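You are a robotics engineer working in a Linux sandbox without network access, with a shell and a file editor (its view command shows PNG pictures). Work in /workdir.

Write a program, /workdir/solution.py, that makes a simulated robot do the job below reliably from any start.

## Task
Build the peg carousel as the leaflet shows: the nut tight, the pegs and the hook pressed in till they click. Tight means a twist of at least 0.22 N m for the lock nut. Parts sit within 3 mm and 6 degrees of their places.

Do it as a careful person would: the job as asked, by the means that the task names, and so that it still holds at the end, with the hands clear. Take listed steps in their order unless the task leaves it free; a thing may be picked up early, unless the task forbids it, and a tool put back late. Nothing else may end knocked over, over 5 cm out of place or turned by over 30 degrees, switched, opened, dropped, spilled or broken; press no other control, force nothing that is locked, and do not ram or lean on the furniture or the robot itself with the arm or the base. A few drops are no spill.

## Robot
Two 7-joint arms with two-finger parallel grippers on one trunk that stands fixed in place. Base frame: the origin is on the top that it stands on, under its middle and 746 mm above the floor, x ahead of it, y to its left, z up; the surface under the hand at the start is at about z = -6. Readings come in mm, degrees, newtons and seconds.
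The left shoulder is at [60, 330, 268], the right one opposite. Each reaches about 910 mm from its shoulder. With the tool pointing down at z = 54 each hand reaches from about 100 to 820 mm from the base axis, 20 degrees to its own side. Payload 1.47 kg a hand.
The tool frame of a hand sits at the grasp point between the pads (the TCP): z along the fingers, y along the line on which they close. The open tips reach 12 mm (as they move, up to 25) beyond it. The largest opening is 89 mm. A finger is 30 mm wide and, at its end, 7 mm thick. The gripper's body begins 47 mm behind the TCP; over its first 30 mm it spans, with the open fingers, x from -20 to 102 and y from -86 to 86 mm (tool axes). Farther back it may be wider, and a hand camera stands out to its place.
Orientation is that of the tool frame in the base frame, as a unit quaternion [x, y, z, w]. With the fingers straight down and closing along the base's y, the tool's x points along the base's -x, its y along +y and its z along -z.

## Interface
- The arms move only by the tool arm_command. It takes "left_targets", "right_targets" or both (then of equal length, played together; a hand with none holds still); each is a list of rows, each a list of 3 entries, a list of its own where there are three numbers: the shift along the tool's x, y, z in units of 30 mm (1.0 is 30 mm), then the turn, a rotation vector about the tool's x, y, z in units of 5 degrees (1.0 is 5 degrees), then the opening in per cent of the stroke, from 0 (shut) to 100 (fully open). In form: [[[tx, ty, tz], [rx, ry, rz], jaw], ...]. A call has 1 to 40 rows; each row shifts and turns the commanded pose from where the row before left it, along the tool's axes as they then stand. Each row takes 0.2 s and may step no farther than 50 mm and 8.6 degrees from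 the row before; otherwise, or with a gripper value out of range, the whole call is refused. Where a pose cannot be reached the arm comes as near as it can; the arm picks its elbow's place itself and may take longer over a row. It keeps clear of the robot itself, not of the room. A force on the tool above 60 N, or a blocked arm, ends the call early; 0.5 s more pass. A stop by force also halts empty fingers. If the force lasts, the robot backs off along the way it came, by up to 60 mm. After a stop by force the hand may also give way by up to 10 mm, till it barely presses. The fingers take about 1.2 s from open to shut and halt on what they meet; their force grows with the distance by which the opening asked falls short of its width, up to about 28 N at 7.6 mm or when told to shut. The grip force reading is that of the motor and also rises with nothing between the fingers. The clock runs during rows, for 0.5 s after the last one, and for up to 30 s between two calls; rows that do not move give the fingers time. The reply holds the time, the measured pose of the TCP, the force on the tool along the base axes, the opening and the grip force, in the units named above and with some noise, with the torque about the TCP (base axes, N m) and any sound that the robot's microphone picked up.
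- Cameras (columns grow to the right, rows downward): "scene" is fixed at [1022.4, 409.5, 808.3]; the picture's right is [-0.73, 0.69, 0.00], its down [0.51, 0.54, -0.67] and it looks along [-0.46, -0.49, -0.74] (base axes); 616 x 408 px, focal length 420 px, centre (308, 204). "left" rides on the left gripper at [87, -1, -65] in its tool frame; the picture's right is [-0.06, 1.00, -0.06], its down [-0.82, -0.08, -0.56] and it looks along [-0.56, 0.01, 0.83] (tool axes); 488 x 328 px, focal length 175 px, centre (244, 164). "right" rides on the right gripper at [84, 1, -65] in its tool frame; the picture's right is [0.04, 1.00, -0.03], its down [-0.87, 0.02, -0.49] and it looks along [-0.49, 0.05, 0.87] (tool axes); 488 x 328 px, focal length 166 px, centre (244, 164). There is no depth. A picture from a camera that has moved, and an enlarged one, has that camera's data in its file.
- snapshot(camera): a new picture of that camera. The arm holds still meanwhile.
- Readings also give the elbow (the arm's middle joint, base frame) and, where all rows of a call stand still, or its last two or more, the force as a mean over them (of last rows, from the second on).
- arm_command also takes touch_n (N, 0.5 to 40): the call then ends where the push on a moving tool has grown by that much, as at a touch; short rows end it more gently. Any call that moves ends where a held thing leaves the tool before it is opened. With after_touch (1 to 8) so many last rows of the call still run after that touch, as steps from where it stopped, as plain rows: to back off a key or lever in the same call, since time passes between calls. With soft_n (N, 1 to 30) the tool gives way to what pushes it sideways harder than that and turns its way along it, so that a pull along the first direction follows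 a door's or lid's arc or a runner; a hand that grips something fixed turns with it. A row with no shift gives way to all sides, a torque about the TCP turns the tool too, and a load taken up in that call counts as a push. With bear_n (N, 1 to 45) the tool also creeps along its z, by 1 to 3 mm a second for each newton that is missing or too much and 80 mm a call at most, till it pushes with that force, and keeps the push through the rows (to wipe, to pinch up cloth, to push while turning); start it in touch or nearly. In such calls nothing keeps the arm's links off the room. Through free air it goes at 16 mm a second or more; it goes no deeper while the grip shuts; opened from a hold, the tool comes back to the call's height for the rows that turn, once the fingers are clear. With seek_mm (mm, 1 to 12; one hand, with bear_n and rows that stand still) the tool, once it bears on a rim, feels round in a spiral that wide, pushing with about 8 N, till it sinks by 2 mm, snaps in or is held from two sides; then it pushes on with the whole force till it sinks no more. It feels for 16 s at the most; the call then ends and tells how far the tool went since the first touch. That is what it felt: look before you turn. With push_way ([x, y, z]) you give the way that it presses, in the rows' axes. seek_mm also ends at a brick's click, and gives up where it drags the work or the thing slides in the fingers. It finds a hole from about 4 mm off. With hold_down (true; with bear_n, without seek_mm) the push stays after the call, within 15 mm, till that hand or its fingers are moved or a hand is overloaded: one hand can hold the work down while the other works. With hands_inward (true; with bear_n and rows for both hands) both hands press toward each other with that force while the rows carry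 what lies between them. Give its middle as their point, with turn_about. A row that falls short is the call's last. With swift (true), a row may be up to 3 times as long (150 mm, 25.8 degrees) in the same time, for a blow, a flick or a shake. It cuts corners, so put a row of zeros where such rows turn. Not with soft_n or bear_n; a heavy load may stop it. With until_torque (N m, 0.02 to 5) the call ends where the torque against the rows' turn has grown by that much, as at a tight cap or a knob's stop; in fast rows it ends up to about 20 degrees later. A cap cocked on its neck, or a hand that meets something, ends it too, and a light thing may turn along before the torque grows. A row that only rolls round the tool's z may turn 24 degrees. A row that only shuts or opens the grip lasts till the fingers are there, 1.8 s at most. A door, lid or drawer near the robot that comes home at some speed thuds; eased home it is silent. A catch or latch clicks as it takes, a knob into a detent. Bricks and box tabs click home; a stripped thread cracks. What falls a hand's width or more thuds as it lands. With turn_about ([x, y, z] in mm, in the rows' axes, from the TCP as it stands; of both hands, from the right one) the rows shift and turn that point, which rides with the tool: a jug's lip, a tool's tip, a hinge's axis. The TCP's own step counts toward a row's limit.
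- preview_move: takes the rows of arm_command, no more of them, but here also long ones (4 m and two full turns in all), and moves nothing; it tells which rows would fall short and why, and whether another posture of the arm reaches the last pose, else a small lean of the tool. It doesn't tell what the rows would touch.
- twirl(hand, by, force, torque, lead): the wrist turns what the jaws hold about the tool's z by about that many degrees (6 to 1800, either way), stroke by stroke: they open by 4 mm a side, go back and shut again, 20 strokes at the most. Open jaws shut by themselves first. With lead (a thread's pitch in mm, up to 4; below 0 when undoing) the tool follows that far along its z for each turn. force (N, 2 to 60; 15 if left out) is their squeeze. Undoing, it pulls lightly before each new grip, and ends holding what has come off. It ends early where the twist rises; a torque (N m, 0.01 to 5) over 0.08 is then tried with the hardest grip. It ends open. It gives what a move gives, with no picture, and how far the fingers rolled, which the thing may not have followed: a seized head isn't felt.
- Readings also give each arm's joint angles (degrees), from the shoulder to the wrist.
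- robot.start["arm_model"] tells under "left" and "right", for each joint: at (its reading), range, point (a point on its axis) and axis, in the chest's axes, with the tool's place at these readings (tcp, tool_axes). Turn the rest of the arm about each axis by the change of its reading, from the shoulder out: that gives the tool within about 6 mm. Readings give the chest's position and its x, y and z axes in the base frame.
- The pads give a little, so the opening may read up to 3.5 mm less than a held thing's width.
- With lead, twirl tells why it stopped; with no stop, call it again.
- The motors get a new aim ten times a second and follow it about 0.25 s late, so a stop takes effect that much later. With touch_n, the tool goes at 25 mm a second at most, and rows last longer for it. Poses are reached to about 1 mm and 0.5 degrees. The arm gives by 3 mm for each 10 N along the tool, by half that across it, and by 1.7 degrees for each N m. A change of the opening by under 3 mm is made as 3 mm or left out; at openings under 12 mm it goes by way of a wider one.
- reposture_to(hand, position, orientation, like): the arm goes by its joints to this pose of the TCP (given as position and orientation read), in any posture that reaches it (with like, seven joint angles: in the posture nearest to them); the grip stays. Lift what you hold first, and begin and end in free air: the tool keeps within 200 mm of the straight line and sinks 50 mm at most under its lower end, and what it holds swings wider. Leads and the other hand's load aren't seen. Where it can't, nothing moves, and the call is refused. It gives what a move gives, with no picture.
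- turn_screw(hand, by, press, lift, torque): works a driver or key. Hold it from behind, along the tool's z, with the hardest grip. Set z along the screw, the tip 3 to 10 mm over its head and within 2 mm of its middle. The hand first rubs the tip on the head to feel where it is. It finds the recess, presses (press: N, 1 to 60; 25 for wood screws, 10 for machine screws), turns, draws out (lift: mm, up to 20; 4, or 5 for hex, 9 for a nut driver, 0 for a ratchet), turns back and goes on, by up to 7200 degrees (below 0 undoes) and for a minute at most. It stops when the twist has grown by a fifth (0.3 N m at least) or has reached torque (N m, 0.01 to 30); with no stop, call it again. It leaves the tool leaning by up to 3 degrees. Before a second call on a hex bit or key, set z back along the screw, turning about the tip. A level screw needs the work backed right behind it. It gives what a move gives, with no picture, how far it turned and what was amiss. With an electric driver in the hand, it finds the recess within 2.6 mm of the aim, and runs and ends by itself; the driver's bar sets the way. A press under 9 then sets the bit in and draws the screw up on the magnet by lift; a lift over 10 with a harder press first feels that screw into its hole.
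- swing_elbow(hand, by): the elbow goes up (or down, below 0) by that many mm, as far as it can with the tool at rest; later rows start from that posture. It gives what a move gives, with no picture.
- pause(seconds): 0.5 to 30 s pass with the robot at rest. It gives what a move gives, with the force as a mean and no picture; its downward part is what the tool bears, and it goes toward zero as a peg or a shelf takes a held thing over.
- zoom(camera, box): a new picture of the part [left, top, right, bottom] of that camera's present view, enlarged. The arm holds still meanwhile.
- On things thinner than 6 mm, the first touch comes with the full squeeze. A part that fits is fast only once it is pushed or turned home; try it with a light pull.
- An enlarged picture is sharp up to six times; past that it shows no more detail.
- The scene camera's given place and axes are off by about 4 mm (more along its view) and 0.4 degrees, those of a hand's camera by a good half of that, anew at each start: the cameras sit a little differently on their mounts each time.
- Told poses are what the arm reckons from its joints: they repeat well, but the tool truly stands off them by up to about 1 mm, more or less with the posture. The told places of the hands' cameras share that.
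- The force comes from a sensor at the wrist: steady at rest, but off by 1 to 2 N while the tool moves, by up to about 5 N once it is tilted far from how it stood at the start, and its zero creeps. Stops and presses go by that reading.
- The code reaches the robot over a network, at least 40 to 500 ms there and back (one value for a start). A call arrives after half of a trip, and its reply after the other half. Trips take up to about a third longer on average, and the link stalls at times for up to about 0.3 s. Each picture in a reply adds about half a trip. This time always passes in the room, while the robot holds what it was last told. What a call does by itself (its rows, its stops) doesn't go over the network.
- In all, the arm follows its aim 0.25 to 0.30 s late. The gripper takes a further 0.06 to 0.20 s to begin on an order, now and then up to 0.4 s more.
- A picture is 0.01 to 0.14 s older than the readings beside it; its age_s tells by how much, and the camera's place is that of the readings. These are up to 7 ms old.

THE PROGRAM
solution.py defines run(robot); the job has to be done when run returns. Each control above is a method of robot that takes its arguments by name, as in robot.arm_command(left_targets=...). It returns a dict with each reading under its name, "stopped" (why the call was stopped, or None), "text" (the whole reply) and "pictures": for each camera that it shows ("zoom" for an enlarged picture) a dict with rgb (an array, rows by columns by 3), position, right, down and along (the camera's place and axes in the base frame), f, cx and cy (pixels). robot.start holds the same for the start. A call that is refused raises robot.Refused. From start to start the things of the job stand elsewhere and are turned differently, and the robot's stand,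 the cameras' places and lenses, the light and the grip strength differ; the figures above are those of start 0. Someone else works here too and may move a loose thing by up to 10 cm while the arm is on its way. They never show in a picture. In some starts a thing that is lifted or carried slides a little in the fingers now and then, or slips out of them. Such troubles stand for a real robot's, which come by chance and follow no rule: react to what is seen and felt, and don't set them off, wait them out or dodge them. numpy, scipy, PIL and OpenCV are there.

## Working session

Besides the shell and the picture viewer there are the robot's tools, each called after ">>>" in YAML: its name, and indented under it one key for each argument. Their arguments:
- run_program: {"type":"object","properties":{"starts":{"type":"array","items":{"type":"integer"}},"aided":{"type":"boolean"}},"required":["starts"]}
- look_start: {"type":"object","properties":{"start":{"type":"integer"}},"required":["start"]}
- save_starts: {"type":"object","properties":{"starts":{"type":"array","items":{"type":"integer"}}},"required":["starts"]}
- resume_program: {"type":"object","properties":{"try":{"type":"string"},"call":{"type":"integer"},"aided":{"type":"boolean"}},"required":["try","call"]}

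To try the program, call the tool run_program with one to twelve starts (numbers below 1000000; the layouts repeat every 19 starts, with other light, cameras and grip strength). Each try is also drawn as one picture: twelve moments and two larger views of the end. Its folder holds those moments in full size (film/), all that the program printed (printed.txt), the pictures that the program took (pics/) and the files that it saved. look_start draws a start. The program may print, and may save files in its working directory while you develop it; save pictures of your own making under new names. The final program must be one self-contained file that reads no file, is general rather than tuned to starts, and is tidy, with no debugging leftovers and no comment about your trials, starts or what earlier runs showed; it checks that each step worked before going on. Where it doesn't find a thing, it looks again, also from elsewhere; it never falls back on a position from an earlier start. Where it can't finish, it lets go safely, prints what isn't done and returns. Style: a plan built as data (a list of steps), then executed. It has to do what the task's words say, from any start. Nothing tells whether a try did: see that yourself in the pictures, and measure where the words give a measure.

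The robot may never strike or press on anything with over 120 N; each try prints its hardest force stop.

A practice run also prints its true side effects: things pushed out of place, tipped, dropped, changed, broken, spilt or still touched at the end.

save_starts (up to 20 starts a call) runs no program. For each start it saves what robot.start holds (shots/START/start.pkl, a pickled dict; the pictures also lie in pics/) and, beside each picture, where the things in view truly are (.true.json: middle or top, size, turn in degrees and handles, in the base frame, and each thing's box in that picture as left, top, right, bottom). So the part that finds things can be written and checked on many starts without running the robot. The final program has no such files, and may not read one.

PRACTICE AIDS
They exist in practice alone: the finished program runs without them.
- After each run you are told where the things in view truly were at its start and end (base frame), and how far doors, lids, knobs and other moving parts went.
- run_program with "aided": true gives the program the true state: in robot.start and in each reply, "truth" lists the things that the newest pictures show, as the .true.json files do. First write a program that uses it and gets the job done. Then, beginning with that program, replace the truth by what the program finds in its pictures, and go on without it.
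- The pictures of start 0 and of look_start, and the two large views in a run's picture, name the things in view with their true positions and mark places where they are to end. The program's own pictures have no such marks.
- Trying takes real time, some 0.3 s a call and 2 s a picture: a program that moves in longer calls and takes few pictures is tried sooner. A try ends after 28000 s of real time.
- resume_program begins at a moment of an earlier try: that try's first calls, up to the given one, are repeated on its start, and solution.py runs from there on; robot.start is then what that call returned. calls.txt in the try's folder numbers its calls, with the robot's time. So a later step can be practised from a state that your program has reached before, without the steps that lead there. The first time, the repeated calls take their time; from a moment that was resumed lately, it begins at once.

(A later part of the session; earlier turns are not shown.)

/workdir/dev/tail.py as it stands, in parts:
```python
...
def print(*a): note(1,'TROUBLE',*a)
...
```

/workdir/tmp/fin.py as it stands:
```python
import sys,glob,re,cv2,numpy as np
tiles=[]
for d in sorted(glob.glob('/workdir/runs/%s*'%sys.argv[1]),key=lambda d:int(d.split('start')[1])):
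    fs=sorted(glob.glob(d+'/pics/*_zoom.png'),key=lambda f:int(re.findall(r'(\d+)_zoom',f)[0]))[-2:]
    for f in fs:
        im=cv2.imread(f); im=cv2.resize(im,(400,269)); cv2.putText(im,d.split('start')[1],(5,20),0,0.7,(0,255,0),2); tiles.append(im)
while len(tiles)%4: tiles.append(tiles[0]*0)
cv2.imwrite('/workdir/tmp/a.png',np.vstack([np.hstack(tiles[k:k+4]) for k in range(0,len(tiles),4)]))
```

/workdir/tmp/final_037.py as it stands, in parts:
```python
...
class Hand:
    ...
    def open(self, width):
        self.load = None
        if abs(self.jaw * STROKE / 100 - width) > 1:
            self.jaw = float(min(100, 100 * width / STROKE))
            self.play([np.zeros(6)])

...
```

>>> run_program:
  starts: [158,159,160,161,162,163,164,165,166,170]

```text
start 158: the program ran to its end; ended at 2057 s after 1250 calls; force stops 0; side effects: none; picture: runs/037_start158/film.png
truly, at the start (base frame, mm): carousel arm middle [552.0, -433.0, 18.0], turned 68.0 degrees; carousel arm middle [505.0, -371.0, 20.0], turned 75.0 degrees; carousel arm middle [508.0, -249.0, 10.0], turned 163.0 degrees; carousel arm middle [302.0, -436.0, 5.0], turned 1.0 degrees; carousel arm middle [415.0, -418.0, 19.0], turned 3.0 degrees; carousel arm middle [398.0, -205.0, 10.0], turned 98.0 degrees; hanging peg middle [469.0, 150.0, 44.0], turned 68.0 degrees; hanging peg middle [591.0, 68.0, 44.0], turned -111.0 degrees; hanging peg middle [526.0, 184.0, 44.0], turned 24.0 degrees; hanging peg middle [482.0, 196.0, 44.0], turned 74.0 degrees; hanging peg middle [615.0, 161.0, 44.0], turned 134.0 degrees; hanging peg middle [658.0, 67.0, 13.0], turned -124.0 degrees; hanging peg middle [546.0, 80.0, 44.0], turned 139.0 degrees; hanging peg middle [502.0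, 91.0, 44.0], turned -155.0 degrees; hanging peg middle [567.0, 31.0, 13.0], turned 165.0 degrees; hanging peg middle [599.0, 119.0, 13.0], turned 112.0 degrees
truly, at the end (base frame, mm): carousel arm middle [461.0, -61.0, 62.0], turned 130.0 degrees; carousel arm middle [580.0, -103.0, 62.0], turned 11.0 degrees; carousel arm middle [484.0, -186.0, 62.0], turned -109.0 degrees; carousel arm middle [533.0, -48.0, 62.0], turned 70.0 degrees; carousel arm middle [555.0, -172.0, 62.0], turned -50.0 degrees; carousel arm middle [437.0, -131.0, 62.0], turned -169.0 degrees; hanging peg middle [440.0, -130.0, 52.0], turned 4.0 degrees; hanging peg middle [554.0, -170.0, 52.0], turned -72.0 degrees; hanging peg middle [463.0, -63.0, 52.0], turned -25.0 degrees; hanging peg middle [532.0, -51.0, 52.0], turned 10.0 degrees; hanging peg middle [577.0, -104.0, 52.0], turned 114.0 degrees; hanging peg middle [485.0, -183.0, 52.0], turned -104.0 degrees; hanging peg middle [394.0, -139.0, 52.0], turned 90.0 degrees; hanging peg middle [622.0, -95.0, 52.0], turned 155.0 degrees; hanging peg middle [584.0, -205.0, 52.0], turned 102.0 degrees; hanging peg middle [470.0, -226.0, 52.0], turned 85.0 degrees
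set in the last arm: the arm had to be raked out first
free what lies under the rack: a yellow peg lay in the way of the red peg
free what lies under the rack: the left arm has no free way
free what lies under the rack: the red peg had to be raked out first
free what lies under the rack: the red peg had to be raked out first
set in red peg 1: the red peg has to be taken anew
set in red peg 2: the red peg cannot be seated as it is held
set in red peg 2: the left arm has no free way
set in red peg 2: the red peg is no longer where it was seen
The carousel is built.

start 159: the program ran to its end; ended at 1663 s after 1012 calls; force stops 0; side effects: none; picture: runs/037_start159/film.png
truly, at the start (base frame, mm): carousel arm middle [702.0, -79.0, 3.0], turned 134.0 degrees; carousel arm middle [706.0, -209.0, 9.0], turned 176.0 degrees; carousel arm middle [600.0, -139.0, 19.0], turned 99.0 degrees; carousel arm middle [558.0, -145.0, 19.0], turned 99.0 degrees; carousel arm middle [532.0, -28.0, 10.0], turned 30.0 degrees; carousel arm middle [450.0, -210.0, 4.0], turned -100.0 degrees; hanging peg middle [445.0, 337.0, 44.0], turned -6.0 degrees; hanging peg middle [407.0, 283.0, 44.0], turned -106.0 degrees; hanging peg middle [453.0, 290.0, 44.0], turned -69.0 degrees; hanging peg middle [498.0, 297.0, 44.0], turned -160.0 degrees; hanging peg middle [483.0, 392.0, 44.0], turned 66.0 degrees; hanging peg middle [536.0, 351.0, 44.0], turned 29.0 degrees; hanging peg middle [392.0, 377.0, 44.0], turned -6.0 degrees; hanging peg middle [438.0, 385.0, 44.0], turned -42.0 degrees; hanging peg middle [400.0, 330.0, 44.0], turned 108.0 degrees; hanging peg middle [529.0, 399.0, 44.0], turned 45.0 degrees
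truly, at the end (base frame, mm): carousel arm middle [482.0, 64.0, 61.0], turned -144.0 degrees; carousel arm middle [534.0, 179.0, 61.0], turned 95.0 degrees; carousel arm middle [601.0, 148.0, 61.0], turned 35.0 degrees; carousel arm middle [475.0, 136.0, 61.0], turned 156.0 degrees; carousel arm middle [607.0, 76.0, 61.0], turned -25.0 degrees; carousel arm middle [548.0, 34.0, 61.0], turned -84.0 degrees; hanging peg middle [477.0, 135.0, 52.0], turned -24.0 degrees; hanging peg middle [484.0, 66.0, 52.0], turned -110.0 degrees; hanging peg middle [604.0, 77.0, 52.0], turned -59.0 degrees; hanging peg middle [547.0, 37.0, 52.0], turned 134.0 degrees; hanging peg middle [535.0, 176.0, 52.0], turned 51.0 degrees; hanging peg middle [598.0, 147.0, 52.0], turned -4.0 degrees; hanging peg middle [435.0, 154.0, 52.0], turned -17.0 degrees; hanging peg middle [636.0, 173.0, 52.0], turned -111.0 degrees; hanging peg middle [646.0, 58.0, 52.0], turned 82.0 degrees; hanging peg middle [447.0, 39.0, 52.0], turned 0.0 degrees
set in red peg 6: a hook lay in the way of the red peg
set in red peg 6: the red peg is caught
set in red peg 6: the red peg is caught
set in red peg 6: the red peg is no longer where it was seen
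set the hook on: the hook is no longer where it was seen
set the hook on: the right arm was stopped: stopped (right hand): the arm was blocked (upper arm on something outside); the commanded pose is now the measured one
The carousel is built.

start 160: the program ran to its end; ended at 1843 s after 1031 calls; force stops 0; side effects: none; picture: runs/037_start160/film.png
truly, at the start (base frame, mm): carousel arm middle [608.0, -309.0, 26.0], turned -103.0 degrees; carousel arm middle [566.0, -280.0, 26.0], turned 85.0 degrees; carousel arm middle [525.0, -276.0, 26.0], turned 85.0 degrees; carousel arm middle [483.0, -272.0, 26.0], turned 85.0 degrees; carousel arm middle [468.0, -163.0, 16.0], turned -9.0 degrees; carousel arm middle [407.0, -249.0, 26.0], turned 67.0 degrees; hanging peg middle [417.0, 216.0, 19.0], turned -88.0 degrees; hanging peg middle [643.0, 170.0, 19.0], turned 134.0 degrees; hanging peg middle [578.0, 167.0, 51.0], turned 156.0 degrees; hanging peg middle [491.0, 223.0, 51.0], turned 111.0 degrees; hanging peg middle [587.0, 263.0, 51.0], turned 8.0 degrees; hanging peg middle [582.0, 215.0, 51.0], turned 147.0 degrees; hanging peg middle [449.0, 275.0, 51.0], turned 17.0 degrees; hanging peg middle [532.0, 171.0, 51.0], turned -116.0 degrees; hanging peg middle [441.0, 180.0, 51.0], turned 149.0 degrees; hanging peg middle [633.0, 212.0, 19.0], turned 11.0 degrees
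truly, at the end (base frame, mm): carousel arm middle [461.0, -58.0, 68.0], turned -156.0 degrees; carousel arm middle [536.0, 43.0, 68.0], turned 83.0 degrees; carousel arm middle [594.0, 0.0, 68.0], turned 24.0 degrees; carousel arm middle [469.0, 14.0, 68.0], turned 144.0 degrees; carousel arm middle [586.0, -72.0, 68.0], turned -36.0 degrees; carousel arm middle [520.0, -101.0, 68.0], turned -96.0 degrees; hanging peg middle [584.0, -71.0, 59.0], turned -122.0 degrees; hanging peg middle [520.0, -98.0, 59.0], turned 161.0 degrees; hanging peg middle [463.0, -57.0, 59.0], turned 110.0 degrees; hanging peg middle [471.0, 13.0, 59.0], turned 95.0 degrees; hanging peg middle [536.0, 41.0, 59.0], turned -50.0 degrees; hanging peg middle [591.0, -1.0, 59.0], turned 101.0 degrees; hanging peg middle [541.0, 86.0, 59.0], turned 1.0 degrees; hanging peg middle [621.0, -98.0, 59.0], turned -148.0 degrees; hanging peg middle [634.0, 18.0, 59.0], turned 148.0 degrees; hanging peg middle [516.0, -144.0, 59.0], turned -14.0 degrees
set in yellow peg 2: the yellow peg has to be taken anew
The carousel is built.

start 161: the program ran to its end; ended at 1547 s after 1037 calls; force stops 0; side effects: none; picture: runs/037_start161/film.png
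truly, at the start (base frame, mm): carousel arm middle [668.0, -250.0, 5.0], turned -103.0 degrees; carousel arm middle [605.0, -104.0, 9.0], turned 110.0 degrees; carousel arm middle [523.0, -236.0, 19.0], turned 91.0 degrees; carousel arm middle [481.0, -236.0, 19.0], turned 91.0 degrees; carousel arm middle [416.0, -123.0, 9.0], turned -38.0 degrees; carousel arm middle [361.0, -293.0, 10.0], turned -118.0 degrees; hanging peg middle [436.0, 257.0, 44.0], turned -11.0 degrees; hanging peg middle [579.0, 175.0, 13.0], turned -14.0 degrees; hanging peg middle [564.0, 226.0, 12.0], turned -104.0 degrees; hanging peg middle [482.0, 258.0, 44.0], turned 143.0 degrees; hanging peg middle [527.0, 307.0, 44.0], turned 119.0 degrees; hanging peg middle [636.0, 223.0, 7.0], turned -58.0 degrees; hanging peg middle [562.0, 295.0, 12.0], turned -170.0 degrees; hanging peg middle [390.0, 256.0, 44.0], turned 21.0 degrees; hanging peg middle [391.0, 208.0, 44.0], turned -3.0 degrees; hanging peg middle [481.0, 306.0, 44.0], turned 29.0 degrees
truly, at the end (base frame, mm): carousel arm middle [504.0, 82.0, 61.0], turned 86.0 degrees; carousel arm middle [559.0, -31.0, 61.0], turned -33.0 degrees; carousel arm middle [434.0, -23.0, 61.0], turned -154.0 degrees; carousel arm middle [565.0, 42.0, 61.0], turned 26.0 degrees; carousel arm middle [494.0, -63.0, 61.0], turned -94.0 degrees; carousel arm middle [439.0, 50.0, 61.0], turned 146.0 degrees; hanging peg middle [441.0, 49.0, 52.0], turned -17.0 degrees; hanging peg middle [557.0, -29.0, 52.0], turned -43.0 degrees; hanging peg middle [436.0, -22.0, 52.0], turned -115.0 degrees; hanging peg middle [562.0, 40.0, 52.0], turned 125.0 degrees; hanging peg middle [504.0, 79.0, 52.0], turned 101.0 degrees; hanging peg middle [495.0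, -60.0, 52.0], turned 96.0 degrees; hanging peg middle [492.0, -106.0, 52.0], turned 124.0 degrees; hanging peg middle [403.0, 74.0, 52.0], turned -14.0 degrees; hanging peg middle [603.0, 61.0, 52.0], turned -68.0 degrees; hanging peg middle [507.0, 125.0, 52.0], turned -6.0 degrees
set in yellow peg 1: the yellow peg slipped out of the fingers
set in yellow peg 3: the yellow peg has to be taken anew
The carousel is built.

start 162: the program ran to its end; ended at 1787 s after 991 calls; force stops 0; side effects: none; picture: runs/037_start162/film.png
truly, at the start (base frame, mm): carousel arm middle [568.0, -237.0, 24.0], turned 79.0 degrees; carousel arm middle [527.0, -229.0, 24.0], turned 79.0 degrees; carousel arm middle [485.0, -221.0, 24.0], turned 79.0 degrees; carousel arm middle [444.0, -213.0, 24.0], turned 79.0 degrees; carousel arm middle [403.0, -206.0, 24.0], turned 79.0 degrees; carousel arm middle [362.0, -198.0, 24.0], turned 79.0 degrees; hanging peg middle [582.0, 215.0, 49.0], turned -7.0 degrees; hanging peg middle [510.0, 326.0, 49.0], turned 39.0 degrees; hanging peg middle [546.0, 270.0, 49.0], turned -164.0 degrees; hanging peg middle [537.0, 223.0, 49.0], turned 180.0 degrees; hanging peg middle [464.0, 335.0, 49.0], turned 70.0 degrees; hanging peg middle [634.0, 298.0, 17.0], turned -99.0 degrees; hanging peg middle [600.0, 309.0, 49.0], turned -30.0 degrees; hanging peg middle [437.0, 202.0, 17.0], turned 139.0 degrees; hanging peg middle [651.0, 222.0, 17.0], turned 13.0 degrees; hanging peg middle [492.0, 232.0, 49.0], turned -78.0 degrees
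truly, at the end (base frame, mm): carousel arm middle [460.0, 76.0, 66.0], turned 136.0 degrees; carousel arm middle [443.0, 5.0, 66.0], turned -164.0 degrees; carousel arm middle [494.0, -45.0, 66.0], turned -104.0 degrees; carousel arm middle [565.0, -26.0, 66.0], turned -44.0 degrees; carousel arm middle [583.0, 44.0, 66.0], turned 15.0 degrees; carousel arm middle [531.0, 96.0, 66.0], turned 75.0 degrees; hanging peg middle [563.0, -24.0, 57.0], turned -28.0 degrees; hanging peg middle [580.0, 44.0, 57.0], turned 3.0 degrees; hanging peg middle [445.0, 6.0, 57.0], turned 132.0 degrees; hanging peg middle [495.0, -43.0, 57.0], turned 174.0 degrees; hanging peg middle [462.0, 74.0, 57.0], turned 65.0 degrees; hanging peg middle [530.0, 93.0, 57.0], turned -88.0 degrees; hanging peg middle [541.0, 138.0, 56.0], turned -63.0 degrees; hanging peg middle [596.0, -56.0, 57.0], turned -112.0 degrees; hanging peg middle [484.0, -87.0, 56.0], turned 26.0 degrees; hanging peg middle [401.0, -7.0, 57.0], turned -97.0 degrees
set in yellow peg 6: a hook lay in the way of the yellow peg
set in yellow peg 6: the yellow peg has to be taken anew
set in red peg 2: the red peg has to be taken anew
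set in red peg 5: the red peg slipped out of the fingers
The carousel is built.

start 163: the program ran to its end; ended at 2320 s after 1161 calls; force stops 0; side effects: none; picture: runs/037_start163/film.png
truly, at the start (base frame, mm): carousel arm middle [537.0, -374.0, 26.0], turned 57.0 degrees; carousel arm middle [515.0, -515.0, 12.0], turned -15.0 degrees; carousel arm middle [481.0, -362.0, 26.0], turned 76.0 degrees; carousel arm middle [635.0, -208.0, 10.0], turned 42.0 degrees; carousel arm middle [383.0, -421.0, 26.0], turned 77.0 degrees; carousel arm middle [337.0, -354.0, 25.0], turned 59.0 degrees; hanging peg middle [419.0, 95.0, 14.0], turned -120.0 degrees; hanging peg middle [562.0, 134.0, 50.0], turned 172.0 degrees; hanging peg middle [496.0, 51.0, 50.0], turned 161.0 degrees; hanging peg middle [507.0, 97.0, 50.0], turned -123.0 degrees; hanging peg middle [451.0, 61.0, 50.0], turned 165.0 degrees; hanging peg middle [692.0, 105.0, 19.0], turned -13.0 degrees; hanging peg middle [473.0, 154.0, 50.0], turned 28.0 degrees; hanging peg middle [607.0, 124.0, 50.0], turned -125.0 degrees; hanging peg middle [518.0, 144.0, 50.0], turned 100.0 degrees; hanging peg middle [541.0, 40.0, 50.0], turned 11.0 degrees
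truly, at the end (base frame, mm): carousel arm middle [439.0, -174.0, 68.0], turned -167.0 degrees; carousel arm middle [531.0, -88.0, 68.0], turned 74.0 degrees; carousel arm middle [560.0, -210.0, 68.0], turned -46.0 degrees; carousel arm middle [460.0, -105.0, 68.0], turned 133.0 degrees; carousel arm middle [489.0, -228.0, 68.0], turned -107.0 degrees; carousel arm middle [581.0, -142.0, 68.0], turned 13.0 degrees; hanging peg middle [558.0, -208.0, 58.0], turned 135.0 degrees; hanging peg middle [530.0, -91.0, 58.0], turned 125.0 degrees; hanging peg middle [442.0, -174.0, 58.0], turned 115.0 degrees; hanging peg middle [462.0, -107.0, 58.0], turned -127.0 degrees; hanging peg middle [578.0, -142.0, 58.0], turned 162.0 degrees; hanging peg middle [490.0, -225.0, 58.0], turned -17.0 degrees; hanging peg middle [543.0, -47.0, 58.0], turned 26.0 degrees; hanging peg middle [623.0, -132.0, 58.0], turned -130.0 degrees; hanging peg middle [430.0, -73.0, 58.0], turned 52.0 degrees; hanging peg middle [590.0, -242.0, 58.0], turned 7.0 degrees
set in arm 1: the arm has to be taken anew
free what lies under the rack: the yellow peg had to be raked out first
set in red peg 1: the red peg has to be taken anew
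set in red peg 1: the red peg cannot be seated as it is held
set the hook on: the hook is caught
set the hook on: the hook slipped out of the fingers
straighten arm 2: the arm is not yet straight
straighten arm 6: the left arm has no free way
The carousel is built.

start 164: the program ran to its end; ended at 1761 s after 1113 calls; force stops 0; side effects: none; picture: runs/037_start164/film.png
truly, at the start (base frame, mm): carousel arm middle [566.0, -296.0, 22.0], turned 81.0 degrees; carousel arm middle [525.0, -290.0, 22.0], turned 81.0 degrees; carousel arm middle [592.0, -192.0, 9.0], turned -14.0 degrees; carousel arm middle [442.0, -277.0, 22.0], turned 81.0 degrees; carousel arm middle [401.0, -270.0, 22.0], turned 81.0 degrees; carousel arm middle [359.0, -263.0, 22.0], turned 81.0 degrees; hanging peg middle [483.0, 217.0, 47.0], turned 18.0 degrees; hanging peg middle [536.0, 258.0, 47.0], turned -85.0 degrees; hanging peg middle [623.0, 252.0, 16.0], turned -179.0 degrees; hanging peg middle [613.0, 210.0, 16.0], turned -15.0 degrees; hanging peg middle [647.0, 159.0, 16.0], turned -91.0 degrees; hanging peg middle [566.0, 156.0, 47.0], turned -97.0 degrees; hanging peg middle [361.0, 271.0, 4.0], turned 148.0 degrees; hanging peg middle [346.0, 161.0, 3.0], turned 158.0 degrees; hanging peg middle [438.0, 225.0, 47.0], turned 137.0 degrees; hanging peg middle [574.0, 203.0, 47.0], turned -4.0 degrees
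truly, at the end (base frame, mm): carousel arm middle [452.0, 15.0, 64.0], turned 135.0 degrees; carousel arm middle [433.0, -55.0, 64.0], turned -165.0 degrees; carousel arm middle [484.0, -107.0, 64.0], turned -105.0 degrees; carousel arm middle [554.0, -88.0, 64.0], turned -45.0 degrees; carousel arm middle [573.0, -18.0, 64.0], turned 15.0 degrees; carousel arm middle [522.0, 33.0, 64.0], turned 74.0 degrees; hanging peg middle [435.0, -54.0, 55.0], turned 14.0 degrees; hanging peg middle [571.0, -19.0, 55.0], turned -152.0 degrees; hanging peg middle [454.0, 13.0, 55.0], turned -164.0 degrees; hanging peg middle [522.0, 31.0, 55.0], turned -95.0 degrees; hanging peg middle [484.0, -104.0, 55.0], turned 178.0 degrees; hanging peg middle [552.0, -86.0, 55.0], turned -149.0 degrees; hanging peg middle [473.0, -148.0, 55.0], turned 77.0 degrees; hanging peg middle [584.0, -119.0, 55.0], turned -61.0 degrees; hanging peg middle [421.0, 46.0, 55.0], turned 131.0 degrees; hanging peg middle [615.0, -7.0, 55.0], turned -10.0 degrees
set in yellow peg 5: the hook slipped out of the fingers
set in yellow peg 5: the left arm was stopped: stopped (left hand): the held thing left the tool; the commanded pose is now the measured one
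set in yellow peg 6: the yellow peg is caught
set in red peg 2: the red peg has to be taken anew
The carousel is built.

start 165: the program ran to its end; ended at 1552 s after 949 calls; force stops 0; side effects: none; picture: runs/037_start165/film.png
truly, at the start (base frame, mm): carousel arm middle [686.0, -196.0, 5.0], turned 115.0 degrees; carousel arm middle [576.0, -152.0, 20.0], turned 101.0 degrees; carousel arm middle [524.0, -141.0, 20.0], turned 106.0 degrees; carousel arm middle [622.0, -6.0, 4.0], turned 125.0 degrees; carousel arm middle [490.0, -244.0, 17.0], turned 90.0 degrees; carousel arm middle [411.0, -183.0, 20.0], turned 101.0 degrees; hanging peg middle [480.0, 395.0, 14.0], turned 34.0 degrees; hanging peg middle [463.0, 281.0, 45.0], turned -20.0 degrees; hanging peg middle [310.0, 350.0, 45.0], turned 161.0 degrees; hanging peg middle [539.0, 291.0, 14.0], turned -155.0 degrees; hanging peg middle [445.0, 376.0, 45.0], turned 114.0 degrees; hanging peg middle [409.0, 320.0, 45.0], turned -46.0 degrees; hanging peg middle [328.0, 255.0, 45.0], turned 168.0 degrees; hanging peg middle [373.0, 264.0, 45.0], turned 163.0 degrees; hanging peg middle [494.0, 310.0, 14.0], turned -179.0 degrees; hanging peg middle [400.0, 367.0, 45.0], turned 102.0 degrees
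truly, at the end (base frame, mm): carousel arm middle [456.0, 150.0, 62.0], turned 101.0 degrees; carousel arm middle [524.0, 126.0, 62.0], turned 41.0 degrees; carousel arm middle [482.0, 7.0, 62.0], turned -80.0 degrees; carousel arm middle [414.0, 31.0, 62.0], turned -139.0 degrees; carousel arm middle [537.0, 54.0, 62.0], turned -20.0 degrees; carousel arm middle [400.0, 103.0, 62.0], turned 161.0 degrees; hanging peg middle [535.0, 55.0, 53.0], turned 83.0 degrees; hanging peg middle [416.0, 33.0, 53.0], turned -82.0 degrees; hanging peg middle [456.0, 147.0, 53.0], turned 101.0 degrees; hanging peg middle [482.0, 10.0, 53.0], turned -179.0 degrees; hanging peg middle [403.0, 102.0, 53.0], turned 40.0 degrees; hanging peg middle [522.0, 124.0, 53.0], turned -61.0 degrees; hanging peg middle [381.0, 3.0, 53.0], turned 92.0 degrees; hanging peg middle [578.0, 39.0, 53.0], turned 102.0 degrees; hanging peg middle [490.0, -35.0, 53.0], turned 87.0 degrees; hanging peg middle [359.0, 117.0, 53.0], turned 27.0 degrees
set in arm 3: the arm is caught
set in red peg 1: the red peg cannot be seated as it is held
The carousel is built.

start 166: the program ran to its end; ended at 1614 s after 993 calls; force stops 0; side effects: none; picture: runs/037_start166/film.png
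truly, at the start (base frame, mm): carousel arm middle [640.0, 50.0, 5.0], turned 26.0 degrees; carousel arm middle [622.0, -79.0, 17.0], turned 104.0 degrees; carousel arm middle [708.0, -114.0, 8.0], turned -22.0 degrees; carousel arm middle [541.0, -99.0, 17.0], turned 104.0 degrees; carousel arm middle [464.0, -209.0, 1.0], turned 21.0 degrees; carousel arm middle [449.0, -74.0, 17.0], turned 46.0 degrees; hanging peg middle [432.0, 383.0, 42.0], turned -51.0 degrees; hanging peg middle [372.0, 276.0, 10.0], turned -177.0 degrees; hanging peg middle [399.0, 326.0, 42.0], turned 79.0 degrees; hanging peg middle [530.0, 418.0, 10.0], turned 162.0 degrees; hanging peg middle [466.0, 441.0, 42.0], turned 86.0 degrees; hanging peg middle [388.0, 372.0, 42.0], turned 41.0 degrees; hanging peg middle [332.0, 408.0, 42.0], turned -79.0 degrees; hanging peg middle [354.0, 315.0, 42.0], turned 104.0 degrees; hanging peg middle [477.0, 394.0, 42.0], turned 137.0 degrees; hanging peg middle [559.0, 327.0, 10.0], turned 4.0 degrees
truly, at the end (base frame, mm): carousel arm middle [449.0, 98.0, 59.0], turned -139.0 degrees; carousel arm middle [492.0, 217.0, 59.0], turned 100.0 degrees; carousel arm middle [559.0, 193.0, 59.0], turned 41.0 degrees; carousel arm middle [436.0, 169.0, 59.0], turned 161.0 degrees; carousel arm middle [518.0, 74.0, 59.0], turned -79.0 degrees; carousel arm middle [573.0, 121.0, 59.0], turned -19.0 degrees; hanging peg middle [557.0, 191.0, 50.0], turned -53.0 degrees; hanging peg middle [570.0, 122.0, 50.0], turned 108.0 degrees; hanging peg middle [451.0, 100.0, 50.0], turned 75.0 degrees; hanging peg middle [517.0, 76.0, 50.0], turned 85.0 degrees; hanging peg middle [492.0, 214.0, 50.0], turned 68.0 degrees; hanging peg middle [438.0, 168.0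, 50.0], turned 7.0 degrees; hanging peg middle [484.0, 259.0, 50.0], turned -81.0 degrees; hanging peg middle [416.0, 70.0, 50.0], turned 85.0 degrees; hanging peg middle [592.0, 221.0, 50.0], turned 105.0 degrees; hanging peg middle [526.0, 31.0, 50.0], turned 102.0 degrees
set in arm 4: the arm has to be taken anew
set in yellow peg 1: the yellow peg has to be taken anew
set in red peg 2: the red peg has to be taken anew
The carousel is built.

start 170: the program ran to its end; ended at 1626 s after 1063 calls; force stops 0; side effects: none; picture: runs/037_start170/film.png
truly, at the start (base frame, mm): carousel arm middle [649.0, -289.0, 26.0], turned 91.0 degrees; carousel arm middle [676.0, -139.0, 10.0], turned -165.0 degrees; carousel arm middle [578.0, -239.0, 26.0], turned -114.0 degrees; carousel arm middle [470.0, -195.0, 16.0], turned 170.0 degrees; carousel arm middle [481.0, -293.0, 26.0], turned 91.0 degrees; carousel arm middle [439.0, -294.0, 26.0], turned 91.0 degrees; hanging peg middle [430.0, 201.0, 50.0], turned 24.0 degrees; hanging peg middle [475.0, 249.0, 50.0], turned -62.0 degrees; hanging peg middle [521.0, 250.0, 50.0], turned -170.0 degrees; hanging peg middle [522.0, 154.0, 50.0], turned 0.0 degrees; hanging peg middle [567.0, 251.0, 50.0], turned -145.0 degrees; hanging peg middle [603.0, 217.0, 19.0], turned 123.0 degrees; hanging peg middle [477.0, 153.0, 50.0], turned 25.0 degrees; hanging peg middle [601.0, 252.0, 19.0], turned -108.0 degrees; hanging peg middle [368.0, 124.0, 7.0], turned 3.0 degrees; hanging peg middle [429.0, 249.0, 50.0], turned 22.0 degrees
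truly, at the end (base frame, mm): carousel arm middle [475.0, -11.0, 68.0], turned 152.0 degrees; carousel arm middle [603.0, -79.0, 68.0], turned -28.0 degrees; carousel arm middle [477.0, -83.0, 68.0], turned -148.0 degrees; carousel arm middle [541.0, -118.0, 68.0], turned -88.0 degrees; carousel arm middle [602.0, -7.0, 68.0], turned 32.0 degrees; carousel arm middle [537.0, 28.0, 68.0], turned 92.0 degrees; hanging peg middle [480.0, -82.0, 59.0], turned -38.0 degrees; hanging peg middle [537.0, 25.0, 59.0], turned -76.0 degrees; hanging peg middle [599.0, -8.0, 59.0], turned -167.0 degrees; hanging peg middle [601.0, -78.0, 59.0], turned -30.0 degrees; hanging peg middle [477.0, -12.0, 59.0], turned -144.0 degrees; hanging peg middle [541.0, -115.0, 59.0], turned -85.0 degrees; hanging peg middle [638.0, 16.0, 59.0], turned 70.0 degrees; hanging peg middle [441.0, -106.0, 59.0], turned 122.0 degrees; hanging peg middle [641.0, -100.0, 59.0], turned 158.0 degrees; hanging peg middle [535.0, 71.0, 59.0], turned 9.0 degrees
set in red peg 1: the red peg has to be taken anew
set in red peg 2: the red peg has to be taken anew
set in red peg 2: the right arm has no free way
set in red peg 2: the red peg is no longer where it was seen
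The carousel is built.
```

```bash
cd /workdir; python tmp/fin.py 037; ls runs/037_start159; grep -n -i -B6 -A3 "blocked" runs/037_start159/calls.txt | cut -c1-260
```

```text
calls.txt
film
film.png
pics
printed.txt
solution.py
```

View /workdir/tmp/a.png

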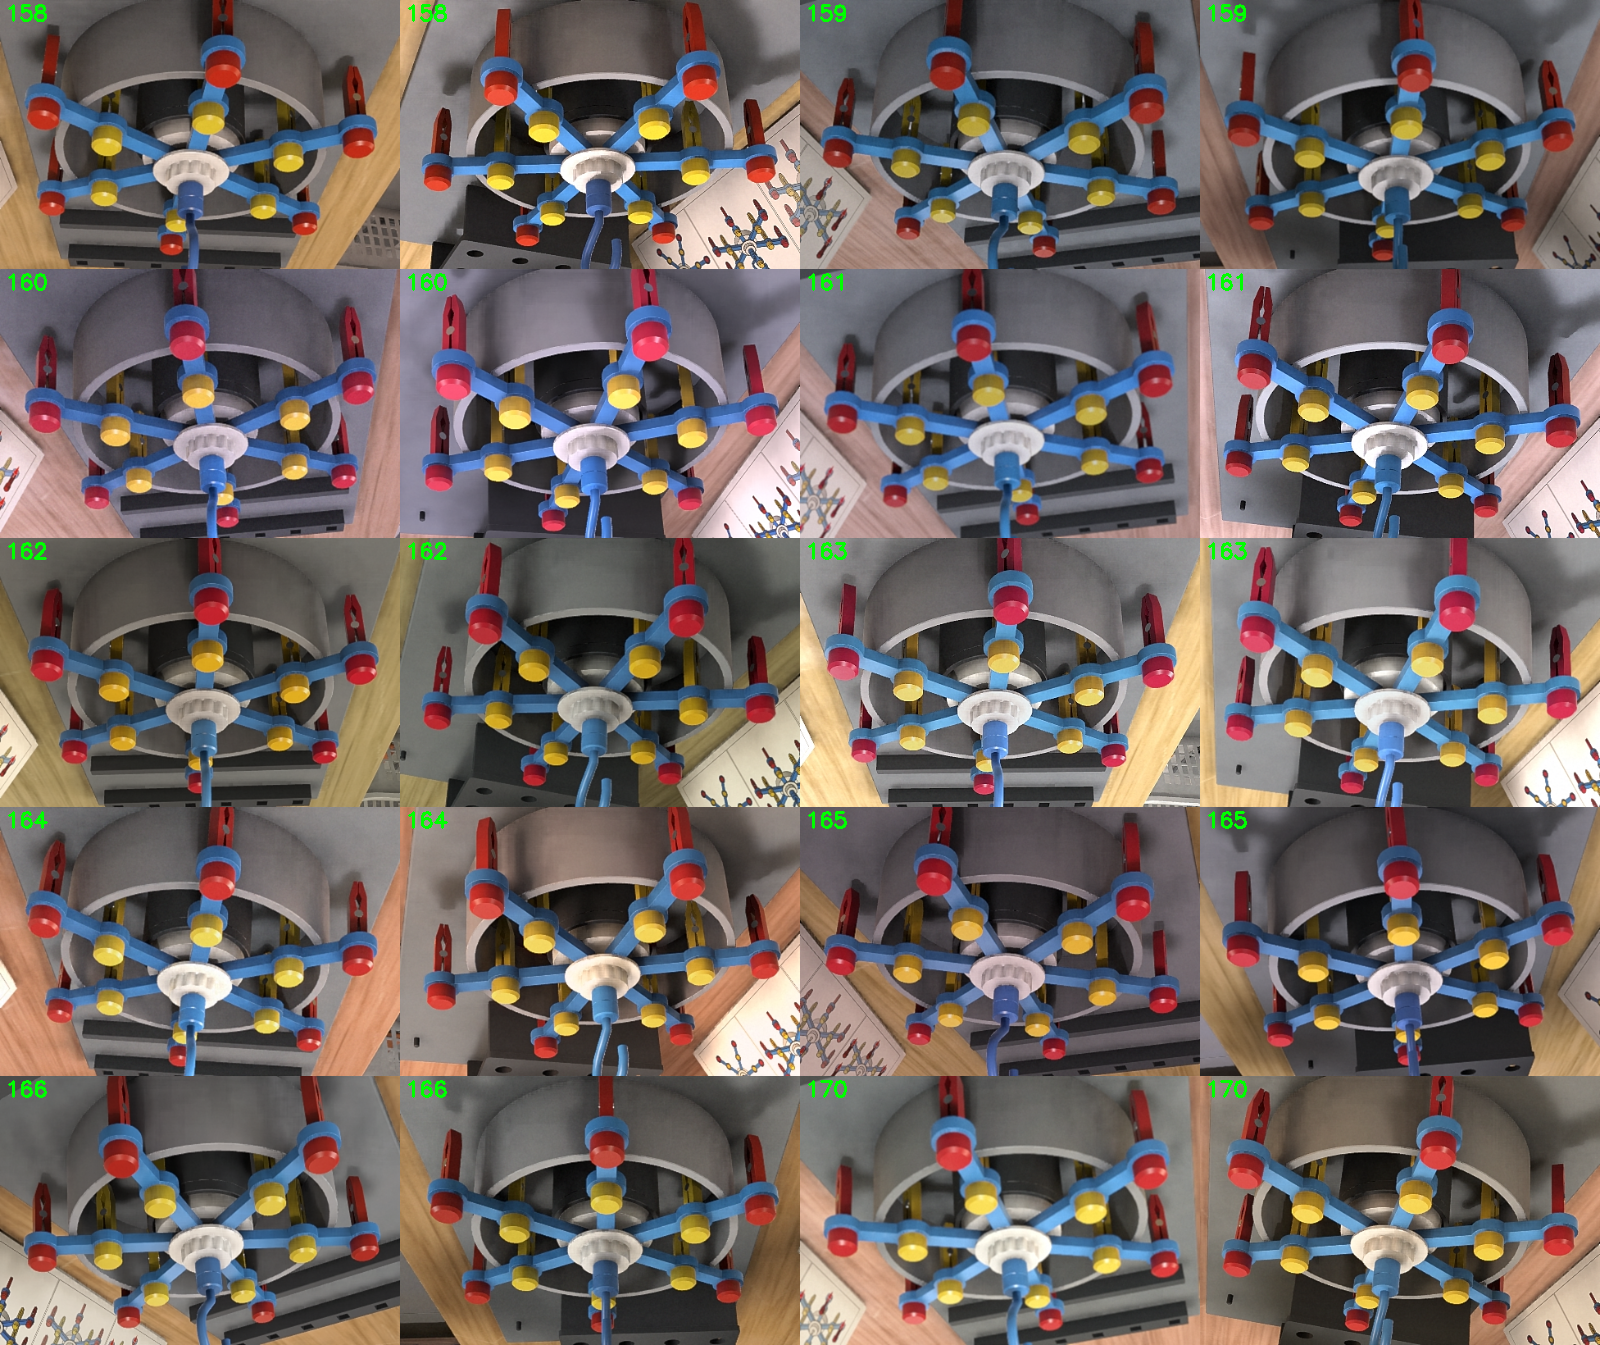

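```bash
cd /workdir && head -3 runs/037_start159/calls.txt | cut -c1-300; grep -n -i "stop\|block" runs/037_start159/calls.txt | tail -5 | cut -c1-200; sed -n 760,830p runs/037_start159/calls.txt | cut -c1-170; ls runs/037_start159/film; ls runs/037_start159/pics | wc -l
```

```text
1 0.1 s zoom
2 4.9 s reposture_to
3 10.1 s reposture_to
760 1278.8 s reposture_to
761 1283.7 s reposture_to
762 1288.5 s reposture_to
763 1291.2 s reposture_to
764 1291.3 s zoom
765 1291.5 s zoom
766 1293.8 s arm_command
767 1294.6 s arm_command
768 1295.5 s arm_command
769 1296.3 s arm_command
770 1297.4 s arm_command
771 1298.6 s arm_command
772 1300.4 s arm_command
773 1301.5 s arm_command
774 1303.1 s arm_command
775 1305.1 s arm_command
776 1306.9 s arm_command
777 1308.8 s arm_command
778 1309.9 s arm_command
779 1314.2 s reposture_to
780 1319.1 s reposture_to
781 1320.6 s reposture_to
782 1323.3 s reposture_to
783 1324.5 s arm_command
784 1324.6 s zoom
785 1324.7 s zoom
786 1326.9 s arm_command
787 1327.7 s arm_command
788 1328.6 s arm_command
789 1329.4 s arm_command
790 1330.6 s arm_command
791 1331.8 s arm_command
792 1333.5 s arm_command
793 1334.6 s arm_command
794 1336.0 s arm_command
795 1338.6 s arm_command
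796 1340.5 s arm_command
797 1341.7 s arm_command
798 1345.6 s arm_command
799 1348.1 s reposture_to
800 1349.7 s reposture_to
801 1352.0 s reposture_to
802 1354.2 s reposture_to
803 1354.4 s zoom
804 1354.5 s zoom
805 1356.8 s arm_command
806 1357.7 s arm_command
807 1358.8 s arm_command
808 1360.1 s arm_command
809 1361.8 s arm_command
810 1363.0 s arm_command
811 1364.4 s arm_command
812 1366.1 s arm_command
813 1368.0 s arm_command
814 1369.9 s arm_command
815 1371.0 s arm_command
816 1373.5 s reposture_to
817 1375.5 s arm_command
818 1377.2 s reposture_to
819 1377.3 s zoom
820 1379.7 s reposture_to
821 1379.8 s zoom
822 1382.2 s reposture_to
823 1382.3 s zoom
824 1384.5 s reposture_to
825 1384.6 s zoom
826 1386.3 s arm_command
827 1389.7 s reposture_to
828 1391.0 s arm_command
829 1391.1 s zoom
830 1392.8 s arm_command
00_0s.png
01_47s.png
02_127s.png
03_182s.png
04_284s.png
05_391s.png
06_603s.png
07_826s.png
08_1021s.png
09_1193s.png
10_1470s.png
11_1663s.png
502
```

View /workdir/runs/037_start159/film.png

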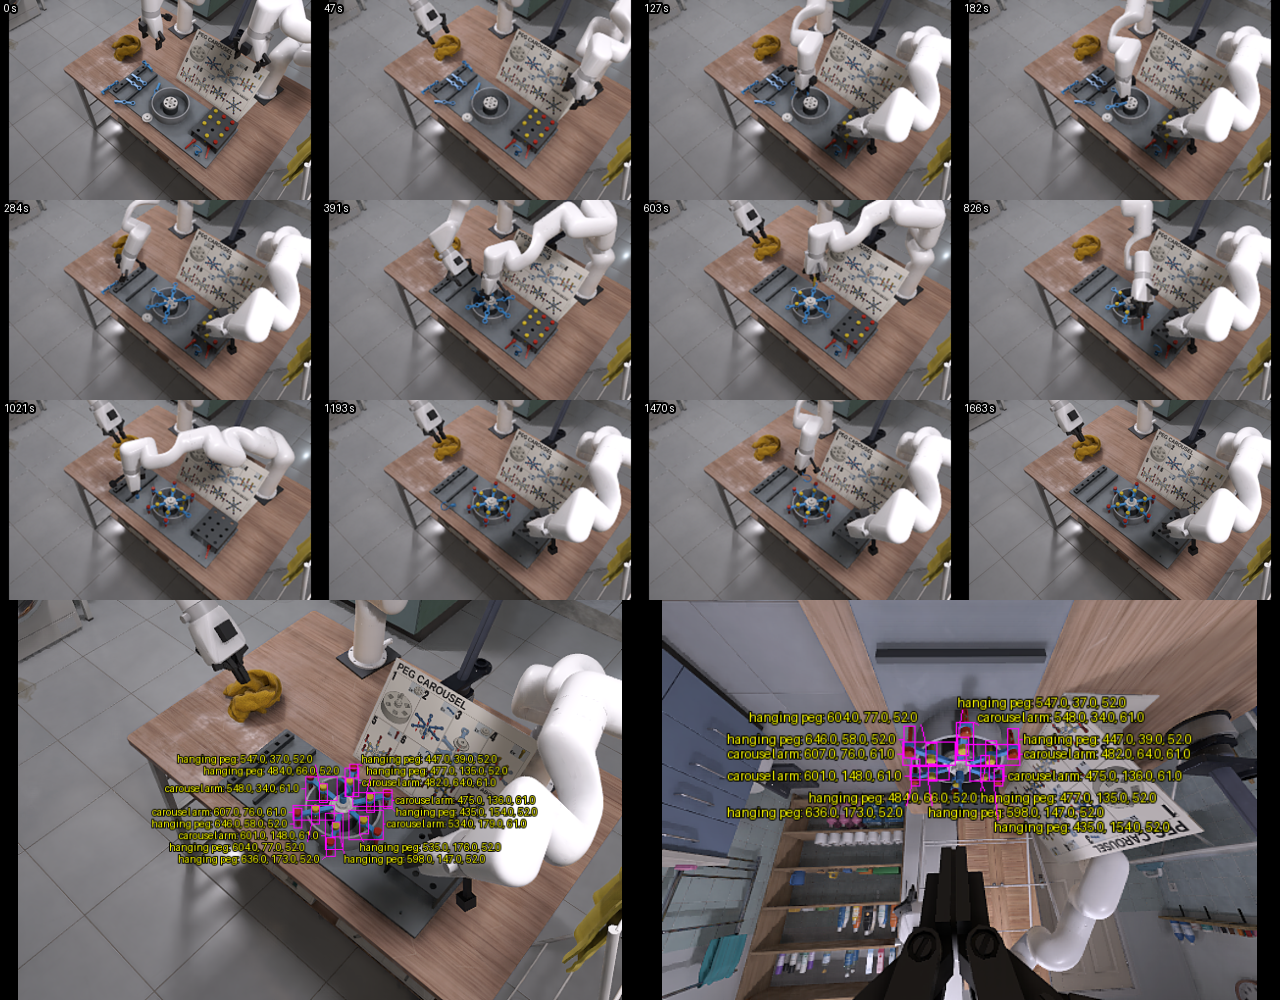

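```bash
cd /workdir && sed -n 816,930p runs/037_start159/calls.txt | awk '{printf "%s:%s:%s ", $1,$2,substr($4,1,3)}'; echo; ls runs/037_start159/pics | sed -n '380,470p' | grep png | tr '\n' ' '; cat runs/037_start159/pics/$(ls runs/037_start159/pics | grep json | tail -1); grep -n "LEAFLET" src/*.py
```

```text
816:1373.5:rep 817:1375.5:arm 818:1377.2:rep 819:1377.3:zoo 820:1379.7:rep 821:1379.8:zoo 822:1382.2:rep 823:1382.3:zoo 824:1384.5:rep 825:1384.6:zoo 826:1386.3:arm 827:1389.7:rep 828:1391.0:arm 829:1391.1:zoo 830:1392.8:arm 831:1396.0:rep 832:1397.6:arm 833:1397.7:zoo 834:1402.2:rep 835:1402.3:zoo 836:1407.3:rep 837:1407.4:zoo 838:1410.5:rep 839:1412.2:arm 840:1412.3:zoo 841:1415.8:arm 842:1416.7:arm 843:1417.5:arm 844:1418.3:arm 845:1419.8:arm 846:1423.2:arm 847:1425.5:arm 848:1427.8:rep 849:1430.8:rep 850:1432.9:arm 851:1437.0:rep 852:1438.3:arm 853:1441.6:arm 854:1443.0:arm 855:1444.2:arm 856:1447.8:arm 857:1449.8:arm 858:1451.5:rep 859:1451.6:zoo 860:1453.7:rep 861:1453.8:zoo 862:1457.4:rep 863:1459.1:arm 864:1459.2:zoo 865:1462.8:arm 866:1463.6:arm 867:1464.5:arm 868:1465.3:arm 869:1466.8:arm 870:1470.2:arm 871:1472.3:arm 872:1474.3:rep 873:1475.1:arm 874:1476.6:arm 875:1478.9:rep 876:1479.0:zoo 877:1479.2:zoo 878:1482.1:arm 879:1483.5:arm 880:1484.8:arm 881:1487.7:arm 882:1491.8:rep 883:1492.9:arm 884:1495.5:rep 885:1497.7:arm 886:1497.8:zoo 887:1497.9:zoo 888:1499.6:arm 889:1500.5:arm 890:1501.3:arm 891:1502.2:arm 892:1503.7:arm 893:1504.9:arm 894:1507.3:arm 895:1507.6:zoo 896:1507.7:zoo 897:1509.2:rep 898:1510.2:arm 899:1510.3:zoo 900:1510.5:zoo 901:1514.4:arm 902:1515.3:arm 903:1516.1:arm 904:1517.0:arm 905:1518.4:arm 906:1519.4:arm 907:1520.9:arm 908:1522.1:arm 909:1525.7:arm 910:1527.8:rep 911:1527.9:zoo 912:1528.0:zoo 913:1531.5:arm 914:1532.7:arm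 915:1534.5:rep 916:1536.1:rep 917:1537.8:arm 918:1538.7:arm 919:1539.8:arm 920:1541.0:arm 921:1541.2:zoo 922:1541.3:zoo 923:1544.6:arm 924:1546.6:arm 925:1547.8:arm 926:1549.7:arm 927:1551.0:arm 928:1553.8:arm 929:1555.4:rep 930:1557.2:rep 
666_zoom.png 668_zoom.png 670_zoom.png 673_zoom.png 688_zoom.png 690_zoom.png 693_zoom.png 709_zoom.png 711_zoom.png 713_zoom.png 715_zoom.png 717_zoom.png 721_zoom.png 725_zoom.png 727_zoom.png 730_zoom.png 738_zoom.png 739_zoom.png 750_zoom.png 751_zoom.png 762_zoom.png 763_zoom.png 770_zoom.png 771_zoom.png 786_zoom.png 787_zoom.png 805_zoom.png 806_zoom.png 821_zoom.png 822_zoom.png 842_zoom.png 843_zoom.png 861_zoom.png 862_zoom.png 877_zoom.png 879_zoom.png 881_zoom.png 883_zoom.png 887_zoom.png 892_zoom.png 894_zoom.png 896_zoom.png 899_zoom.png 919_zoom.png 921_zoom.png 924_zoom.png {"position": [626.7, -300.5, 324.9], "right": [-0.9814, -0.1868, 0.0447], "down": [-0.0328, 0.3923, 0.9193], "along": [-0.1892, 0.9007, -0.3911], "f": 803.1, "cx": 242.4, "cy": 334.3, "age_s": 0.05}src/e_find.py:5:LEAFLET_LEAN = shift(z=6) @ turn(x=-30)
src/e_find.py:6:LEAFLET = union(union(box(214, (-4, 12), (45, 311)), box(211, (1, 12), (-6, 45))).at(LEAFLET_LEAN),
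src/e_find.py:58:        points = apply(LEAFLET_LEAN, probes) @ places[:, :3, :3].transpose(0, 2, 1) + places[:, None, :3, 3]
src/e_find.py:60:    outline = partial(silhouette, box(210, (0, 3), (0, 297)).at(LEAFLET_LEAN), 8)
src/e_find.py:61:    return LEAFLET.at(fit_edges(outline, [photo.layers("white") for photo in photos], places[score.argmax()], photos,
src/e_find.py:68:    sheet = apply(board @ shift(0, 185, TABLE_TOP) @ LEAFLET_LEAN, lattice(range(-120, 121, 8), [0], range(40, 200, 8)))
```

```bash
cd /workdir; cat > solution.py <<'E'
import pickle
def run(robot):
    s = robot.start
    print(s["text"][:1500])
    pickle.dump({k: v for k, v in s.items() if k != "pictures"}, open("s.pkl", "wb"))
    robot.snapshot(camera="scene")
    robot.snapshot(camera="left")
E
```

```text
(no output)
```

>>> resume_program:
  try: "037_start159"
  call: 848
  aided: true

```text
start 159: the program ran to its end; ended at 1426 s after 2 calls; force stops 0; side effects: peg carousel hook is still touched; picture: runs/038_start159/film.png
truly, at the start (base frame, mm): carousel arm middle [702.0, -79.0, 3.0], turned 134.0 degrees; carousel arm middle [706.0, -209.0, 9.0], turned 176.0 degrees; carousel arm middle [600.0, -139.0, 19.0], turned 99.0 degrees; carousel arm middle [558.0, -145.0, 19.0], turned 99.0 degrees; carousel arm middle [532.0, -28.0, 10.0], turned 30.0 degrees; carousel arm middle [450.0, -210.0, 4.0], turned -100.0 degrees; hanging peg middle [445.0, 337.0, 44.0], turned -6.0 degrees; hanging peg middle [407.0, 283.0, 44.0], turned -106.0 degrees; hanging peg middle [453.0, 290.0, 44.0], turned -69.0 degrees; hanging peg middle [498.0, 297.0, 44.0], turned -160.0 degrees; hanging peg middle [483.0, 392.0, 44.0], turned 66.0 degrees; hanging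 peg middle [536.0, 351.0, 44.0], turned 29.0 degrees; hanging peg middle [392.0, 377.0, 44.0], turned -6.0 degrees; hanging peg middle [438.0, 385.0, 44.0], turned -42.0 degrees; hanging peg middle [400.0, 330.0, 44.0], turned 108.0 degrees; hanging peg middle [529.0, 399.0, 44.0], turned 45.0 degrees
truly, at the end (base frame, mm): carousel arm middle [502.0, 39.0, 61.0], turned -122.0 degrees; carousel arm middle [508.0, 165.0, 61.0], turned 118.0 degrees; carousel arm middle [584.0, 159.0, 61.0], turned 53.0 degrees; carousel arm middle [469.0, 108.0, 61.0], turned 173.0 degrees; carousel arm middle [614.0, 96.0, 61.0], turned -3.0 degrees; carousel arm middle [572.0, 34.0, 61.0], turned -66.0 degrees; hanging peg middle [472.0, 108.0, 52.0], turned -10.0 degrees; hanging peg middle [503.0, 41.0, 53.0], turned -48.0 degrees; hanging peg middle [611.0, 96.0, 52.0], turned -37.0 degrees; hanging peg middle [571.0, 37.0, 52.0], turned 154.0 degrees; hanging peg middle [509.0, 162.0, 52.0], turned 83.0 degrees; hanging peg middle [583.0, 157.0, 52.0], turned 15.0 degrees; hanging peg middle [426.0, 113.0, 53.0], turned 0.0 degrees; hanging peg middle [610.0, 194.0, 53.0], turned -95.0 degrees; hanging peg middle [657.0, 93.0, 53.0], turned 119.0 degrees; hanging peg middle [479.0, 2.0, 53.0], turned 60.0 degrees
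time: 1425.9
left_position: [608.5, 403.2, 327.0]
left_orientation: [0.735, 0.595, -0.254, 0.205]
left_contact_force: [-0.1, -0.2, -0.1]
left_torque: [0.01, -0.01, 0.01]
left_gripper_width: 0.0
left_gripper_force: 22.3
left_joint angles: [-22.8, 33.0, 1.2, 60.1, 31.9, 107.5, 60.5]
left_elbow: [248.0, 408.0, 484.7]
right_position: [745.5, 20.4, 93.6]
right_orientation: [0.936, 0.055, 0.323, -0.132]
right_contact_force: [0.2, -1.0, -0.7]
right_torque: [0.13, -0.05, 0.1]
right_gripper_width: 6.5
right_gripper_force: 25.6
right_joint angles: [30.1, 49.1, -3.2, 86.4, 4.5, 3.8, 17.7]
right_elbow: [282.9, -204.1, 420.2]
chest position: [-0.2, 0.0, 268.0]
chest axes: [[1.0, 0.0, 0.0], [0.0, 1.0, 0.0], [0.0, 0.0, 1.0]]
```

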